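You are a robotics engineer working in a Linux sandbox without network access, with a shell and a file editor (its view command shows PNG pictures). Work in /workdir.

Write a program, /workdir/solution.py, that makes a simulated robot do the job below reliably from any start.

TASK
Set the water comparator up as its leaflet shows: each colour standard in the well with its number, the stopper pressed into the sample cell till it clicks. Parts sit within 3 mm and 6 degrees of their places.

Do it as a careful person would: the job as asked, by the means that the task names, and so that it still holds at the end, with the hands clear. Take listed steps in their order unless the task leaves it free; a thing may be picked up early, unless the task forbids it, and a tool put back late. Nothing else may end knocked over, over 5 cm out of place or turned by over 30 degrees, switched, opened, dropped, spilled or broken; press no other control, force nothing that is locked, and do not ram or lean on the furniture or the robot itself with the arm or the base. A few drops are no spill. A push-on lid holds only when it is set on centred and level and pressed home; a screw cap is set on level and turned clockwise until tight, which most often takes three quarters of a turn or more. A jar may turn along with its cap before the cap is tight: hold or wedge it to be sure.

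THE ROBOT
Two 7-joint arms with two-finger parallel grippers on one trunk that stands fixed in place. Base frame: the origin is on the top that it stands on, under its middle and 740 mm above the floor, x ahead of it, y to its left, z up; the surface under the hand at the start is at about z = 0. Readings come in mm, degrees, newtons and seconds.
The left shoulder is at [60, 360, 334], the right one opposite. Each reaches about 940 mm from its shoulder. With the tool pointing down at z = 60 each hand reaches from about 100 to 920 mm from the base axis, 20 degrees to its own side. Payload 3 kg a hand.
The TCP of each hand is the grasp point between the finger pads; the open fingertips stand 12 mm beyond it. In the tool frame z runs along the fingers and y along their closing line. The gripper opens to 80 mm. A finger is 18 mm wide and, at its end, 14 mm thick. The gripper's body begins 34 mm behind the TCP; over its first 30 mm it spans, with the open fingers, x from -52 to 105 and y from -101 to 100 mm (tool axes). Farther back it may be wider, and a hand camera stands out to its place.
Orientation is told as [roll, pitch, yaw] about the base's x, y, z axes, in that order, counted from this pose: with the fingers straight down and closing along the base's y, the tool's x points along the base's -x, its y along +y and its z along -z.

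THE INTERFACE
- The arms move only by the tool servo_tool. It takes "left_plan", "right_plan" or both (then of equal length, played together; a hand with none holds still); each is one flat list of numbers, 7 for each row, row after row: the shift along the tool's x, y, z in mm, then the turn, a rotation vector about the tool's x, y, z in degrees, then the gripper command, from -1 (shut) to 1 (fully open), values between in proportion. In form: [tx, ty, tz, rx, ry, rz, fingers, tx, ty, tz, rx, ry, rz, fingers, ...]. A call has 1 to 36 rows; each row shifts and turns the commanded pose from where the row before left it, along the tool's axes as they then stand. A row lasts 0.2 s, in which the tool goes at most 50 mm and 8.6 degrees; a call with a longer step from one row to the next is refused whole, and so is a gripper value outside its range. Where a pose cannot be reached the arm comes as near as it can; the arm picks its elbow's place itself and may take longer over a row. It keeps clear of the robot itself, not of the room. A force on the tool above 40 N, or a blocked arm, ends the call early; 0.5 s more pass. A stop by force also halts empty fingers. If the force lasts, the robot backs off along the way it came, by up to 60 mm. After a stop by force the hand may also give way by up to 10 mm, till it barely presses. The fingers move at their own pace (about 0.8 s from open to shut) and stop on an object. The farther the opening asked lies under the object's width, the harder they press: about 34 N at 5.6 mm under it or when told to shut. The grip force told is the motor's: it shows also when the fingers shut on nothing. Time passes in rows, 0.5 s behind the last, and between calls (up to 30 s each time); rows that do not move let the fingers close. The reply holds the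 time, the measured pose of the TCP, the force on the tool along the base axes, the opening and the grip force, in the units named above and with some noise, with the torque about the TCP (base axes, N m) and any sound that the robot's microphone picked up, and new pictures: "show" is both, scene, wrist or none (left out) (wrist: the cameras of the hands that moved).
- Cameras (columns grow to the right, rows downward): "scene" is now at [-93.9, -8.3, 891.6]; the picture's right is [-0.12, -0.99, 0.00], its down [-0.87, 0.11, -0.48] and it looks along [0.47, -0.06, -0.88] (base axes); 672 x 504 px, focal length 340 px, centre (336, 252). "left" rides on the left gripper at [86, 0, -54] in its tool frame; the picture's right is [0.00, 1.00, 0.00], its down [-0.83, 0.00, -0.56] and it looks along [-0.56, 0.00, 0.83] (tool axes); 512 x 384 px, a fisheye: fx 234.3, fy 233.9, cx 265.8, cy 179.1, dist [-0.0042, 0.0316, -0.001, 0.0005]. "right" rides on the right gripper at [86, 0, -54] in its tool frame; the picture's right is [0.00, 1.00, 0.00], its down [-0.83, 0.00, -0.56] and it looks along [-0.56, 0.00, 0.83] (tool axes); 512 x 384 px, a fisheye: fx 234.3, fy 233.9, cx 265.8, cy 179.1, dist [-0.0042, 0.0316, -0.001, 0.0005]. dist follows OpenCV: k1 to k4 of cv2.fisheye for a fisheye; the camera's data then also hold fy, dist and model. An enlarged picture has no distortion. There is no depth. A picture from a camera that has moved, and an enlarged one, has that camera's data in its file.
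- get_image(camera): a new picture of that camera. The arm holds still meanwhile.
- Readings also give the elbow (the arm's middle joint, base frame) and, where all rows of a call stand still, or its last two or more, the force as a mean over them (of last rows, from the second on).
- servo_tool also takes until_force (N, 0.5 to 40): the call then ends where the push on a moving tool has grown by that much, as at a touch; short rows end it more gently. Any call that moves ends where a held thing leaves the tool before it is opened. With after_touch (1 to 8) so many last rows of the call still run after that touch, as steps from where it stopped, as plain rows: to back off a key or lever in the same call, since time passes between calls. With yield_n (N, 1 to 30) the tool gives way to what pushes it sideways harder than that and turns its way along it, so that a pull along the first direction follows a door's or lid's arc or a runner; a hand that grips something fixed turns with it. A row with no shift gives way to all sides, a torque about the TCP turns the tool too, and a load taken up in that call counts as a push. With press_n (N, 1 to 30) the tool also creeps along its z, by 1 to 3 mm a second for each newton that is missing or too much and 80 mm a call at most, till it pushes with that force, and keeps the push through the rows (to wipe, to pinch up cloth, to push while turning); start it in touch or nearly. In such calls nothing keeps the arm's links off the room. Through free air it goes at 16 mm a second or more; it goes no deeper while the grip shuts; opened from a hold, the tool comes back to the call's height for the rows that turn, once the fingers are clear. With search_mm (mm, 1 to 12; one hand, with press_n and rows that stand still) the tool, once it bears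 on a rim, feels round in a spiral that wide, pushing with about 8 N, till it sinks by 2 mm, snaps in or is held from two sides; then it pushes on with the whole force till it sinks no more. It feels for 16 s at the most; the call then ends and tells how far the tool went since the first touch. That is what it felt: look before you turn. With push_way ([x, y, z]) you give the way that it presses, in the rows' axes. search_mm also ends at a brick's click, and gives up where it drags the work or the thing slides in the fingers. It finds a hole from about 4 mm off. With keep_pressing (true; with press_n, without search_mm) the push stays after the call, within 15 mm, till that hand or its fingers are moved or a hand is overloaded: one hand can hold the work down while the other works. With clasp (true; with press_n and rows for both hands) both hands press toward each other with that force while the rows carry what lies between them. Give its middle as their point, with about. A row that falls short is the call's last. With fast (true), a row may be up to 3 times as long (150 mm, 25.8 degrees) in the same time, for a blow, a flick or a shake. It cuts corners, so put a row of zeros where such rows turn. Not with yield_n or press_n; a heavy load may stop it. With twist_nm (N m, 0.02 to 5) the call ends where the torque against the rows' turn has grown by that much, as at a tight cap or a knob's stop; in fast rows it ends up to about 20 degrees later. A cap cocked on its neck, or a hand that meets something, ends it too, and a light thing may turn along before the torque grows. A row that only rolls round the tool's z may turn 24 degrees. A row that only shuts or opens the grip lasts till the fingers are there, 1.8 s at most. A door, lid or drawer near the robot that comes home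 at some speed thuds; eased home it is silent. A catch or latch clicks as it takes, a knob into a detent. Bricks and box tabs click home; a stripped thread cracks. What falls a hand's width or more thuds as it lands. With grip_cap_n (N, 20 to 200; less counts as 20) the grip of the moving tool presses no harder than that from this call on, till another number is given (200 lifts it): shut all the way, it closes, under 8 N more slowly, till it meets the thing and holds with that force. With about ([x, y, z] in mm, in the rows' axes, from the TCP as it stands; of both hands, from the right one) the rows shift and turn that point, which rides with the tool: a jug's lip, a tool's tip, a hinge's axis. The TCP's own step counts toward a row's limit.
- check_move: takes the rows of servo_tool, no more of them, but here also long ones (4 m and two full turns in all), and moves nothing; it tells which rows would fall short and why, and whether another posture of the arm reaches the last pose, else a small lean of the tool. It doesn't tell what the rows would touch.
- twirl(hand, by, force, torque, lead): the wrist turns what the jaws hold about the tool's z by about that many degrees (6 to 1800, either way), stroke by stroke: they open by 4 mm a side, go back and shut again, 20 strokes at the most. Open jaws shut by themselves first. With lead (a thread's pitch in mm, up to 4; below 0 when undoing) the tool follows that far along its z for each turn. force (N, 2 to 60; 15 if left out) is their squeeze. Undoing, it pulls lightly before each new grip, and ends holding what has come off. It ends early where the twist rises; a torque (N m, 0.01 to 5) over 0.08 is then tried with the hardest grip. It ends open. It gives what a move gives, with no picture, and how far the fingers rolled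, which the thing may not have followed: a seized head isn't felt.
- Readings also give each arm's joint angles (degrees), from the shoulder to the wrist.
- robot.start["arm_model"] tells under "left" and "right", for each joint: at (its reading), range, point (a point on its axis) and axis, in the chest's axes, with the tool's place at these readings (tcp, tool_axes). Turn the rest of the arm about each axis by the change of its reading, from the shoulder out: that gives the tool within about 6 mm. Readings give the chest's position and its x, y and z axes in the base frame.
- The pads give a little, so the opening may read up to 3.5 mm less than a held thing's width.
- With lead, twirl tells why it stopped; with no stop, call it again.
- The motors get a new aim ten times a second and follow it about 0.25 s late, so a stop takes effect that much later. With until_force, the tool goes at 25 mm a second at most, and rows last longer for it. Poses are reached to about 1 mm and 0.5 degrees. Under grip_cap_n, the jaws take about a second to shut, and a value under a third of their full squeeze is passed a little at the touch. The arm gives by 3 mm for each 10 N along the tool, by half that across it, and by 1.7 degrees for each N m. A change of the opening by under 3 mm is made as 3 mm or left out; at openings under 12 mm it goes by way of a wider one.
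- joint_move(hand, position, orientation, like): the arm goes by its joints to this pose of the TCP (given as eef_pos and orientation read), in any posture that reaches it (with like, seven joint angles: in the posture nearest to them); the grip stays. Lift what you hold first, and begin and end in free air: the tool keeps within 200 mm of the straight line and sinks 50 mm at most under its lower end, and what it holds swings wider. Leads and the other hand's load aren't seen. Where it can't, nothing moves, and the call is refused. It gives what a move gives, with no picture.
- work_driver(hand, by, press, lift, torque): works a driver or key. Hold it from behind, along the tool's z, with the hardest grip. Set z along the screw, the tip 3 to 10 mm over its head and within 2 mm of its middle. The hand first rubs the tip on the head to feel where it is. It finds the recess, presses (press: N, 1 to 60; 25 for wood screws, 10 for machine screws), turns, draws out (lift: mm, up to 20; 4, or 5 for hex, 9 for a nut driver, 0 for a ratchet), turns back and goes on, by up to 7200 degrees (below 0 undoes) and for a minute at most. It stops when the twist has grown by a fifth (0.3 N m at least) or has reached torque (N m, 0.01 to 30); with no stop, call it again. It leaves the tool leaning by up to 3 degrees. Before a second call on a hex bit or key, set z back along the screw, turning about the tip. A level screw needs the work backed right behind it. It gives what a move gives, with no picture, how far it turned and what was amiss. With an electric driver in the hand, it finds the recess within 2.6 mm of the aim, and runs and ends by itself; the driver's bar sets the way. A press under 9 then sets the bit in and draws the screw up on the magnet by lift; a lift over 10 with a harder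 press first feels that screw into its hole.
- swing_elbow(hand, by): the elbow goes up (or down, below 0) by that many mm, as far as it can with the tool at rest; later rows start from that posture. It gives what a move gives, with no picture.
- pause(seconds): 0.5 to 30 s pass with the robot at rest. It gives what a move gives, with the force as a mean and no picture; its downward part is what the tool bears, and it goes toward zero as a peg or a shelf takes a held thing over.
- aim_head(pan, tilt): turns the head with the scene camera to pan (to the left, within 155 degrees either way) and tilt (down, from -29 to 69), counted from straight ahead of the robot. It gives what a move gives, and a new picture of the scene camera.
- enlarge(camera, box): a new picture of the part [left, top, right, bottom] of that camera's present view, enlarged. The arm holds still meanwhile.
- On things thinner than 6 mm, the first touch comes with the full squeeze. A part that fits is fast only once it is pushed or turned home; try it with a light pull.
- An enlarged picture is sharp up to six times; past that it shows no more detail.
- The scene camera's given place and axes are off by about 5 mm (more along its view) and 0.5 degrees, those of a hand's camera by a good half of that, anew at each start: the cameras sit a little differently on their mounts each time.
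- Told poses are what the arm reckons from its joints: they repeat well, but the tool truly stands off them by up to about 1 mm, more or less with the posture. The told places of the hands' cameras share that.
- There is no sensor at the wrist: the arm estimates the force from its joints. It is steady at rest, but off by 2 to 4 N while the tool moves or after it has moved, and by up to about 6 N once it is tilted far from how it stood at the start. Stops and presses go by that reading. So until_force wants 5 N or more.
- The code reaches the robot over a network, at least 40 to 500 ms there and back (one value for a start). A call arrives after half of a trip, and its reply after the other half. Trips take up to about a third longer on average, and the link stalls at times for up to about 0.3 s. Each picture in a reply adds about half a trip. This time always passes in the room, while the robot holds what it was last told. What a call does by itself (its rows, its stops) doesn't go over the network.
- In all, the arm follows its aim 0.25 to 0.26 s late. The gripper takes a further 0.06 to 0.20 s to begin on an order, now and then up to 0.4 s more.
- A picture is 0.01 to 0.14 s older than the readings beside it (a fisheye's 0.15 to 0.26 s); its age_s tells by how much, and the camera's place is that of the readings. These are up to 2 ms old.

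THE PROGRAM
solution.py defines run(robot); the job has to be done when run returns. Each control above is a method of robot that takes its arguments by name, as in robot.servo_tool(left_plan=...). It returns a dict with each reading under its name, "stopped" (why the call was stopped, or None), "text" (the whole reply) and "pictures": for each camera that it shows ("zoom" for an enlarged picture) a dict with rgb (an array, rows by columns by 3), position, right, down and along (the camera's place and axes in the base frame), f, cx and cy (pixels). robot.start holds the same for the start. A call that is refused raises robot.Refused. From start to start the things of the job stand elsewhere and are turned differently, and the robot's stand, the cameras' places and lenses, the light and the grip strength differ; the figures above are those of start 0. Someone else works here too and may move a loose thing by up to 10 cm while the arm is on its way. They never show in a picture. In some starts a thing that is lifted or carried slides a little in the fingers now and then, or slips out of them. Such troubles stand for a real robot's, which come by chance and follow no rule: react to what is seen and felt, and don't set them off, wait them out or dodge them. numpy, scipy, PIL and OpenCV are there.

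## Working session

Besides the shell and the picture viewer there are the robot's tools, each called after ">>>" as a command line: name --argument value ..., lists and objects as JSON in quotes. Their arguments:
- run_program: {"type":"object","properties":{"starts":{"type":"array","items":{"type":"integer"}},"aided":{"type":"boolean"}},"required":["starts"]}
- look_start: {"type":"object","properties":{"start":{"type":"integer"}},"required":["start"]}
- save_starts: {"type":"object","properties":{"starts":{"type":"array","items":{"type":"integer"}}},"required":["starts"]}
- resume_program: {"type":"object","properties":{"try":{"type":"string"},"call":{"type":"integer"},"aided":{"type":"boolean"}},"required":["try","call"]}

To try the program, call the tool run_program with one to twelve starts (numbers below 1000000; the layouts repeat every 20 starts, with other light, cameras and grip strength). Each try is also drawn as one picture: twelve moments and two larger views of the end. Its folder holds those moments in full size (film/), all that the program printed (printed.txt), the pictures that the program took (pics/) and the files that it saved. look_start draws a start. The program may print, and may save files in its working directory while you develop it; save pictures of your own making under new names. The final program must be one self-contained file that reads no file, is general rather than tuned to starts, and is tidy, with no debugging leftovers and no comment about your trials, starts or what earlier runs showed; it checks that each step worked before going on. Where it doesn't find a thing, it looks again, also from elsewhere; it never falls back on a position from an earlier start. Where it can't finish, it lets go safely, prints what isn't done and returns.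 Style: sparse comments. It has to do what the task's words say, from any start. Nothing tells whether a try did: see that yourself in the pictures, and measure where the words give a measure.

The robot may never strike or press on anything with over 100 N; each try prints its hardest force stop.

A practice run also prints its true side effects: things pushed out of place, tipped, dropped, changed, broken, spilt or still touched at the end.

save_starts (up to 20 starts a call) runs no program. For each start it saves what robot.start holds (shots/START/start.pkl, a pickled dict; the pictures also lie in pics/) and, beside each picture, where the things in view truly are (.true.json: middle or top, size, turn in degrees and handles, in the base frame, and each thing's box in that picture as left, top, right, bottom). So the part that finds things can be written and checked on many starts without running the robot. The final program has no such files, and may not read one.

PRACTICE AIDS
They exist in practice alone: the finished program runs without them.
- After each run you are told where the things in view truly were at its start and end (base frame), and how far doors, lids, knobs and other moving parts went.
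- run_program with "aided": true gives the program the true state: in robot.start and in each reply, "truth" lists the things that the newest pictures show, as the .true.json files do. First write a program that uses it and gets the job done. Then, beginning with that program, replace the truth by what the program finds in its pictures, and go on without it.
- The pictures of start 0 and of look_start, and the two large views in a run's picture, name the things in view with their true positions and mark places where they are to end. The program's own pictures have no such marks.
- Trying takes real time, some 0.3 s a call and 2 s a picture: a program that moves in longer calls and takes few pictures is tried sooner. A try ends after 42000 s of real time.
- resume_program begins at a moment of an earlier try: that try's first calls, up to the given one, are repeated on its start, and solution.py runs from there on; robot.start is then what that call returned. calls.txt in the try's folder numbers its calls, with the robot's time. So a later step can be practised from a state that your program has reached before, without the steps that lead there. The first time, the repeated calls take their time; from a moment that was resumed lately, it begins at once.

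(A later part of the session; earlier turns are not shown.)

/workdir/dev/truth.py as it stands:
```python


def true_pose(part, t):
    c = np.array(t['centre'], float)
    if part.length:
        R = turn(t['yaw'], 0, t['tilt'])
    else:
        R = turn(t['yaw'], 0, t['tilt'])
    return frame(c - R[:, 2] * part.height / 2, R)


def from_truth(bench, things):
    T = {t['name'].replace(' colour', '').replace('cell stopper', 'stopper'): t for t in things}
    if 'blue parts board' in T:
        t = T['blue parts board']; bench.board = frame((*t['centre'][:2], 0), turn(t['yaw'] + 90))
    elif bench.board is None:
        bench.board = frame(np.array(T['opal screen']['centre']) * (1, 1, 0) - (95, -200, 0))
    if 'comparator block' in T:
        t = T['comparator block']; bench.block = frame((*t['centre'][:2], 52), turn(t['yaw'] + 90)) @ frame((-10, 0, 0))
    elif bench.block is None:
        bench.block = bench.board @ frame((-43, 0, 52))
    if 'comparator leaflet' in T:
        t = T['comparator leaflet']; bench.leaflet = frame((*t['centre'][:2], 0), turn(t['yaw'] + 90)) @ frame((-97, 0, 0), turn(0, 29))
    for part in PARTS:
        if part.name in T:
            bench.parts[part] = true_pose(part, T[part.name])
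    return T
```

```bash
cd /workdir; ls dev runs; wc -l dev/p*.py; cat dev/build.sh
```

```text
dev:
aided.py
build.sh
cam.py
data.py
e1.py
e2.py
e3.py
ed.py
lib0.py
mont.py
old_p1.py
old_p3.py
p1_core.py
p2a_view.py
p2b_see.py
p3_plan.py
p4_job.py
show.py
spy.py
sum.sh
t1.py
t10.py
t11.py
t12.py
t13.py
t14.py
t15.py
t16.py
t17.py
t18.py
t19.py
t2.py
t3.py
t4.py
t5.py
t6.py
t7.py
t8.py
t9.py
test_plan.py
truth.py
x_bound.py

runs:
002_start0
003_start13
004_start0
005_start0
006_start0
007_start0
008_start1
008_start3
009_start1
009_start3
010_start10
010_start16
010_start2
010_start4
010_start5
010_start6
011_start3
012_start3
013_start0
013_start1
013_start10
013_start13
013_start16
013_start6
014_start10
014_start11
014_start13
014_start19
014_start6
014_start7
014_start8
014_start9
015_start9
  463 dev/p1_core.py
  149 dev/p2a_view.py
  290 dev/p2b_see.py
  203 dev/p3_plan.py
  464 dev/p4_job.py
 1569 total
cd /workdir/dev
case $1 in
 final) cat p1_core.py p2a_view.py p2b_see.py p3_plan.py p4_job.py > ../solution.py;;
 *) cat p1_core.py p2a_view.py p2b_see.py p3_plan.py p4_job.py truth.py spy.py $1 > ../solution.py;;
esac
python3 -m py_compile ../solution.py && wc -l ../solution.py; rm -rf ../__pycache__
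```

```bash
cd /workdir; cat dev/p1_core.py
```

```text
"""Sets up the water comparator in the leaflet's order: cell, stopper, six standards, screen."""
from dataclasses import dataclass
from functools import lru_cache
from itertools import islice

import cv2
import numpy as np
from scipy.optimize import least_squares
from scipy.spatial.transform import Rotation

norm = np.linalg.norm
inv = np.linalg.inv
UP = np.array([0.0, 0.0, 1.0])
DOWN = np.diag([-1.0, 1.0, -1.0])

BOARD_TOP, RACK_TOP, BLOCK_TOP = 12.0, 36.0, 52.0
WELL_DEPTH = 28.0
SLOT_X = 40.5
CAMERA = np.array([86.0, 0.0, -54.0])
HOVER = 45.0
WHITE, BOARD_BLUE = (None, 0, 0), (208, 25, 0.2)


class Trouble(Exception):
    """A step did not work out."""


@dataclass(frozen=True)
class Part:
    """A part's frame lies in the middle of its foot, with z along its height.

    seat is that point in the block's frame (mouth of the sample well, x to the slot).
    colour is a hue, how far it may stray, and the saturation that it has at least.
    """
    name: str
    radius: float
    height: float
    grip_height: float
    seat: tuple
    colour: tuple = WHITE
    length: float = 0.0


CELL = Part('sample cell', 12.0, 62.0, 53.0, (0, 0, -WELL_DEPTH))
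STOPPER = Part('stopper', 12.0, 19.0, 20.5, (0, 0, 26.0), (3, 12, 0.35))
STANDARDS = tuple(
    Part(f'{name} standard', 8.0, 74.0, 68.0, (0, y, -WELL_DEPTH), colour)
    for name, y, colour in (('orange', 116, (22, 11, 0.45)), ('yellow', 79, (48, 14, 0.45)),
                            ('green', 42, (115, 32, 0.28)), ('teal', -42, (176, 17, 0.3)),
                            ('blue', -79, (229, 14, 0.35)), ('purple', -116, (280, 30, 0.22))))
SCREEN = Part('opal screen', 2.0, 70.0, 67.0, (SLOT_X, 0, -WELL_DEPTH), length=200.0)
PARTS = (CELL, STOPPER, *STANDARDS, SCREEN)
SEEN = {part: 0.7 if part is CELL else 0.55 for part in PARTS}


# ---------------------------------------------------------------- geometry

def unit(v):
    return v / (norm(v, axis=-1, keepdims=True) + 1e-12)


def wrap(degrees):
    return (degrees + 180) % 360 - 180


def turn(yaw=0.0, pitch=0.0, roll=0.0):
    return Rotation.from_euler('xyz', [roll, pitch, yaw], degrees=True).as_matrix()


def frame(place=(0, 0, 0), axes=np.eye(3)):
    pose = np.eye(4)
    pose[:3, :3], pose[:3, 3] = axes, place
    return pose


def tool_frame(place, yaw=0.0, pitch=0.0, roll=0.0):
    return frame(place, turn(yaw, pitch, roll) @ DOWN)


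def axis_frame(foot, axis, side):
    side = unit(side - axis * (side @ axis))
    return frame(foot, np.column_stack([np.cross(side, axis), side, axis]))


def shifted(pose, by):
    return frame(pose[:3, 3] + by, pose[:3, :3])


def spun(pose, degrees):
    return frame(pose[:3, 3], turn(degrees) @ pose[:3, :3])


def gap(a, b):
    return norm(a[:3, 3] - b[:3, 3])


def carried(pose, points):
    return np.asarray(points, float) @ pose[:3, :3].T + pose[:3, 3]


def heading(pose):
    return np.degrees(np.arctan2(-pose[0, 1], pose[1, 1]))


def lean(pose):
    return np.degrees(np.arccos(np.clip(pose[2, 2], -1, 1)))


def angle_between(a, b):
    return np.degrees(Rotation.from_matrix(a[:3, :3].T @ b[:3, :3]).magnitude())


def middle(part, pose):
    return carried(pose, (0, 0, part.height / 2))


def alike(a, b, within):
    return gap(a, b) < within and a[:3, 2] @ b[:3, 2] > 0.98


def follow(part, before, after):
    """The shift and turn on the bench that take a part from one pose to the other."""
    yaw = 0.0
    if part.length or 15 < lean(before) < 165:
        a, b = (pose[:2, 0 if part.length else 2] @ (1, 1j) for pose in (before, after))
        yaw = (np.degrees(np.angle(b / a)) + 90) % 180 - 90
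    return frame(middle(part, after), turn(yaw)) @ frame(-middle(part, before))


def grid(low, high, step):
    """Points of the plane z = 0, laid out as a picture."""
    x, y = (np.arange(a, b + step / 2, step) for a, b in zip(low, high))
    return np.stack(np.meshgrid(x, y, [0.0], indexing='ij'), -1)[:, :, 0]


def box_skin(low, high, step):
    spans = [np.linspace(a, b, int(np.ceil((b - a) / step)) + 1) for a, b in zip(low, high)]
    points = np.stack(np.meshgrid(*spans), -1).reshape(-1, 3)
    return points[(np.isclose(points, low) | np.isclose(points, high)).any(1)]


@lru_cache(None)
def hand_skin(opening):
    """Points on the hand, in the tool's frame."""
    w = opening / 2
    shank = box_skin((-10, w + 6, -34), (10, w + 14, -5), 4)
    shank[:, 1] += np.interp(shank[:, 2], (-23, -5), (13, 0))
    finger = np.vstack([box_skin((-9, w, -6), (9, w + 14, 12), 4), shank])
    body = [((-15, -98, -44), (15, 98, -34), 7), ((-22, -102, -70), (22, 102, -44), 9),
            ((-30, -102, -112), (30, 102, -70), 14), ((-52, -17, -82), (-28, 17, -44), 7),
            ((72, -15, -82), (108, 15, -46), 7), ((25, -8, -105), (75, 8, -68), 9),
            ((-46, -60, -180), (46, 60, -112), 18), ((-60, -60, -280), (60, 60, -180), 24)]
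    return np.vstack([finger, finger * (1, -1, 1)] + [box_skin(*b) for b in body])


@lru_cache(None)
def part_skin(part):
    if part.length:
        half = part.length / 2
        return box_skin((-half, -part.radius, 0), (half, part.radius, part.height), 7)
    a, z = np.meshgrid(np.linspace(0, 2 * np.pi, 13)[1:], np.linspace(0, part.height, 11))
    return np.stack([part.radius * np.cos(a), part.radius * np.sin(a), z], -1).reshape(-1, 3)


def box(pose, low, high):
    back, mid, half = inv(pose), np.add(low, high) / 2, np.subtract(high, low) / 2

    def distance(points):
        d = np.abs(carried(back, points) - mid) - half
        return norm(np.maximum(d, 0), axis=1) + np.minimum(d.max(1), 0)
    return distance


def rod(pose, radius, height):
    back = inv(pose)

    def distance(points):
        p = carried(back, points)
        side = np.hypot(p[:, 0], p[:, 1]) - radius
        end = np.abs(p[:, 2] - height / 2) - height / 2
        return np.hypot(np.maximum(side, 0), np.maximum(end, 0)) + np.minimum(np.maximum(side, end), 0)
    return distance


def solid(part, pose):
    if part.length:
        half = part.length / 2
        return box(pose, (-half, -part.radius, 0), (half, part.radius, part.height))
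    return rod(pose, part.radius, part.height)


def clearance(points, solids):
    return min(float(distance(points).min()) for distance in solids)


def unhidden(eye, points, solids):
    steps = np.concatenate([np.arange(1, 40, 2.5), np.arange(40, 130, 3)])
    rays = points[:, None] + unit(eye - points)[:, None] * steps[:, None]
    free = np.ones(len(points), bool)
    for distance in solids:
        free &= distance(rays.reshape(-1, 3)).reshape(len(points), -1).min(1) > -0.5
    return free


class Bench:
    """Where things were last seen. The board's frame lies in the middle of its underside."""

    def __init__(self):
        self.board = self.block = self.leaflet = None
        self.parts = {}

    def seat(self, part):
        return self.block @ frame(part.seat, turn(90 if part.length else 0))

    def seated(self, part):
        return part in self.parts and alike(self.parts[part], self.seat(part), 6)

    def sockets(self, part):
        """The poses in which a part can stand in a holder or a hole."""
        if part is SCREEN:
            caught = [self.seat(part) @ frame((-2 * end, 0, WELL_DEPTH / 2), turn(0, 8 * end)) for end in (1, -1)]
            return [self.board @ frame((95, -200, BOARD_TOP), turn(90)), self.seat(part), *caught]
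        if part not in STANDARDS:
            return [self.seat(part)]
        holes = [self.board @ frame((x, y, BOARD_TOP)) for x in (-55, 20) for y in (199, 247, 295)]
        return holes + [self.seat(standard) for standard in STANDARDS]

    def ground(self):
        return [lambda points: points[:, 2], box(self.board, (-130, -350, 0), (130, 350, BOARD_TOP))]

    def fixtures(self):
        solids = [box(self.block, (-34, -137, -40), (54, 137, 0)),
                  box(self.board, (-75, 175, 0), (40, 319, RACK_TOP)),
                  box(self.leaflet, (0, -215, 0), (150, 215, 308))]
        return solids + [box(self.board, (84, y - 12, 0), (106, y + 12, 28)) for y in (-140, -260)]

    def obstacles(self, but=()):
        return self.fixtures() + [solid(p, pose) for p, pose in self.parts.items() if p not in but]

    def blinds(self, part):
        """What can hide a part."""
        return self.ground() + self.obstacles(but=(part, CELL))

    def exposed(self, part, pose, eye):
        """The share of a part's upper half that can be seen from there."""
        points = carried(pose, part_skin(part))
        return unhidden(eye, points[points[:, 2] >= np.median(points[:, 2])], self.blinds(part)).mean()

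    def around(self, place, reach, step=3):
        centre = carried(inv(self.board), place)[:2]
        return self.places(centre - reach, centre + reach, step)

    def places(self, low, high, step):
        """A grid over a stretch of the board's frame, on whatever carries a thing there."""
        points = carried(self.board, grid(low, high, step).reshape(-1, 3))
        points[:, 2] = self.floor(points)
        return points

    def underside(self, part, pose):
        return carried(pose, part_skin(part))[:, 2].min()

    def levels(self, part, pose):
        """The pose on each level that may carry a part which is seen about there."""
        if any(alike(pose, socket, 6) for socket in self.sockets(part)):
            return [pose]
        heights = np.unique(self.floor(middle(part, pose) + grid((-10, -10), (10, 10), 10).reshape(-1, 3)))
        return [shifted(pose, (height - self.underside(part, pose)) * UP) for height in heights]

    def carries(self, part, pose):
        """Whether a part could rest like this: on something, and not in it."""
        core = carried(pose, (part_skin(part) - (0, 0, part.height / 2)) * 0.6 + (0, 0, part.height / 2))
        under = self.floor(core).max()
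        return abs(under - self.underside(part, pose)) < 4

    def floor(self, points):
        """The height of whatever carries a thing at these places."""
        points = np.atleast_2d(points)
        height = np.zeros(len(points))
        for pose, low, high, top in ((self.board, (-130, -350), (130, 350), BOARD_TOP),
                                     (self.board, (-75, 175), (40, 319), RACK_TOP),
                                     (self.block, (-32, -135), (52, 135), BLOCK_TOP)):
            p = carried(inv(pose), points)[:, :2]
            height[((p > low) & (p < high)).all(1)] = top
        return height


# ---------------------------------------------------------------- arms

class Link:
    """The robot's controls, with the newest readings and what was heard."""

    def __init__(self, robot):
        self.robot, self.now, self.sounds = robot, robot.start, []

    def __call__(self, control, **arguments):
        try:
            reply = getattr(self.robot, control)(**arguments)
        except self.robot.Refused as refusal:
            raise Trouble(f'{control} was refused: {refusal}') from refusal
        if 'left_eef_pos' in reply:
            self.now = reply
        self.sounds += [line for line in reply['text'].splitlines() if line.startswith('heard')]
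        return reply


class Arm:
    def __init__(self, link, side):
        self.link, self.side = link, side
        self.sign = 1 if side == 'left' else -1
        start = link.robot.start
        model = start['arm_model'][side]
        chest = frame(start['chest position'], np.array(start['chest axes']).T)
        self.zero = np.radians(model['at'])
        self.limits = np.array(model['range'])
        self.pivots = carried(chest, model['point'])
        self.axes = unit(np.array(model['axis']) @ chest[:3, :3].T)
        self.home = chest @ frame(model['tcp'], Rotation.from_matrix(np.array(model['tool_axes']).T).as_matrix())
        self.shoulder = self.pivots[0]
        self.fingers = 1.0
        self.load = None

    def read(self, name):
        return self.link.now[f'{self.side}_{name}']

    @property
    def pose(self):
        roll, pitch, yaw = self.read('orientation')
        return tool_frame(self.read('eef_pos'), yaw, pitch, roll)

    @property
    def opening(self):
        return self.read('grip_width')

    @property
    def parked(self):
        return self.bearing(self.pose[:3, 3]) * self.sign > 55 and self.pose[2, 3] > 330

    def bearing(self, place):
        d = np.asarray(place) - self.shoulder
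        return np.degrees(np.arctan2(d[..., 1], d[..., 0]))

    def angles(self, pose):
        """Yaw, pitch and roll, with the yaw unwrapped into the last joint's range."""
        roll, pitch, yaw = Rotation.from_matrix(pose[:3, :3] @ DOWN).as_euler('xyz', degrees=True)
        mid = self.bearing(pose[:3, 3] - 200 * pose[:3, 2]) - 45 * self.sign
        return np.array([mid + wrap(yaw - mid), pitch, roll])

    def chain(self, q):
        rot, off = np.tile(np.eye(3), (len(q), 1, 1)), np.zeros((len(q), 3))
        pivots, axes = [], []
        for pivot, axis, angle in zip(self.pivots, self.axes, (q - self.zero).T):
            pivots.append(rot @ pivot + off)
            axes.append(rot @ axis)
            rot = rot @ Rotation.from_rotvec(np.outer(angle, axis)).as_matrix()
            off = pivots[-1] - rot @ pivot
        return rot @ self.home[:3, 3] + off, rot @ self.home[:3, :3], np.stack(pivots, 1), np.stack(axes, 1)

    def postures(self, poses):
        """Elbow-up joint angles for these tool poses, whether they reach, and the joints' places."""
        poses = np.asarray(poses)
        bearing = self.bearing(poses[:, :3, 3] - 200 * poses[:, :3, 2])
        yaw = np.array([self.angles(pose)[0] for pose in poses])
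        q = np.tile([0.0, 0, 0, 120, 0, 60, 0], (len(poses), 1))
        q[:, 0], q[:, 6] = -self.sign * bearing, self.sign * (yaw - bearing)
        q, free = np.radians(q), [0, 1, 3, 4, 5, 6]
        for _ in range(25):
            place, rot, pivots, axes = self.chain(q)
            twist = Rotation.from_matrix(poses[:, :3, :3] @ rot.transpose(0, 2, 1)).as_rotvec()
            miss = np.hstack([(poses[:, :3, 3] - place) / 300, twist])
            rates = np.concatenate([np.cross(axes, place[:, None] - pivots) / 300, axes], 2)[:, free]
            step = np.linalg.solve(rates @ rates.transpose(0, 2, 1) + 0.002 * np.eye(6), rates @ miss[..., None])
            q[:, free] += np.clip(step[..., 0], -0.4, 0.4)
        return np.degrees(q), norm(miss, axis=1) < 0.005, pivots

    def strain(self, poses, room):
        """0 for tool poses that the arm takes easily, more near its limits, inf beyond them."""
        q, reached, pivots = self.postures(poses)
        spare = np.minimum(q - self.limits[:, 0], self.limits[:, 1] - q)
        spare[:, 3] = np.minimum(spare[:, 3], q[:, 3] - 34)
        spare[:, 4] = 130 - np.abs(q[:, 4])
        cost = (np.maximum(0, 1 - spare / 22) ** 2).sum(1) * 8
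        gap = np.min([distance(pivots[:, 4]) for distance in room], 0)
        return np.where(reached & (spare.min(1) > 5) & (gap > 85), cost, np.inf)

    def body(self):
        foot = frame((*self.shoulder[:2], 0))
        return [rod(foot, 85, 200), rod(shifted(foot, 200 * UP), 125, 220)]

    def skin(self):
        points = hand_skin(round(max(self.opening, 40 * (self.fingers + 1))))
        if self.load is None:
            return points
        return np.vstack([points, carried(self.load.hold, part_skin(self.load.part))])

    def line(self, start, end, step, swing=7.0):
        """Poses from start to end, eased at both ends and bowed away from the shoulder."""
        a, b = self.angles(start), self.angles(end)
        p, q = start[:3, 3], end[:3, 3]
        t = np.linspace(0, 1, 50)[:, None]
        places, angles = p + t * (q - p), a + t * (b - a)
        out = (places - self.shoulder) * (1, 1, 0)
        reach = norm(out, axis=1, keepdims=True)
        places += unit(out) * np.maximum(0, np.minimum(380, reach[0] + t * (reach[-1] - reach[0])) - reach)
        effort = np.maximum(norm(np.diff(places, axis=0), axis=1) / step, norm(b - a) / 49 / swing)
        effort = np.concatenate([[0], np.cumsum(effort)])
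        if effort[-1] < 1:
            return [end]
        pace = np.cumsum([0.4] + [1] * int(np.ceil(effort[-1])) + [0.4])
        marks = pace / pace[-1] * effort[-1]
        samples = np.column_stack([np.interp(marks, effort, c) for c in np.hstack([places, angles]).T])
        return [tool_frame(s[:3], *s[3:]) for s in samples]

    def rows(self, poses):
        rows, last = [], self.pose
        for pose in poses:
            step = inv(last) @ pose
            spin = Rotation.from_matrix(step[:3, :3]).as_rotvec(degrees=True)
            rows += [float(v) for v in (*step[:3, 3], *spin, self.fingers)]
            last = pose
        return rows

    def play(self, poses, show='none', **options):
        """Runs through the poses and gives the last reply. Only a guarded move may end at a touch."""
        while True:
            batch, poses = poses[:36], poses[36:]
            reply = self.link('servo_tool', **{f'{self.side}_plan': self.rows(batch)},
                              show='none' if poses else show, **options)
            if self.load and self.opening < max(self.load.width - 5, 1.5):
                part, self.load = self.load.part, None
                raise Trouble(f'the {part.name} slipped out of the fingers')
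            if reply['stopped'] and not options:
                raise Trouble(f'the {self.side} arm was stopped')
            if reply['stopped']:
                return reply
            if not options and (gap(self.pose, batch[-1]) > 14 or angle_between(self.pose, batch[-1]) > 5):
                raise Trouble(f'the {self.side} arm fell short')
            if not poses:
                return reply

    def move(self, *ends, step=35.0, rest=0, **options):
        poses, last = [], self.pose
        for end in ends:
            poses += self.line(last, end, step)
            last = end
        return self.play(poses + [last] * rest, **options)

    def feel(self, stages, force):
        """Goes straight down by each (distance, step) until something resists. Tells whether it did."""
        drops = np.cumsum(np.concatenate([np.full(int(np.ceil(d / step)), d / np.ceil(d / step))
                                          for d, step in stages if d > 0]))
        return bool(self.play([shifted(self.pose, -d * UP) for d in drops], until_force=force)['stopped'])

    def grip(self, opening):
        self.fingers = opening / 40 - 1
        return self.play([self.pose])

    def lift_elbow(self):
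        if abs(self.read('joint angles')[2]) > 25:
            self.link('swing_elbow', hand=self.side, by=150)

    def reaches(self, *ends):
        poses = [pose for a, b in zip((self.pose, *ends), ends) for pose in self.line(a, b, 400, 60)[1:] or [b]]
        return 'fall short' not in self.link('check_move', **{f'{self.side}_plan': self.rows(poses[:36])})['text']
```

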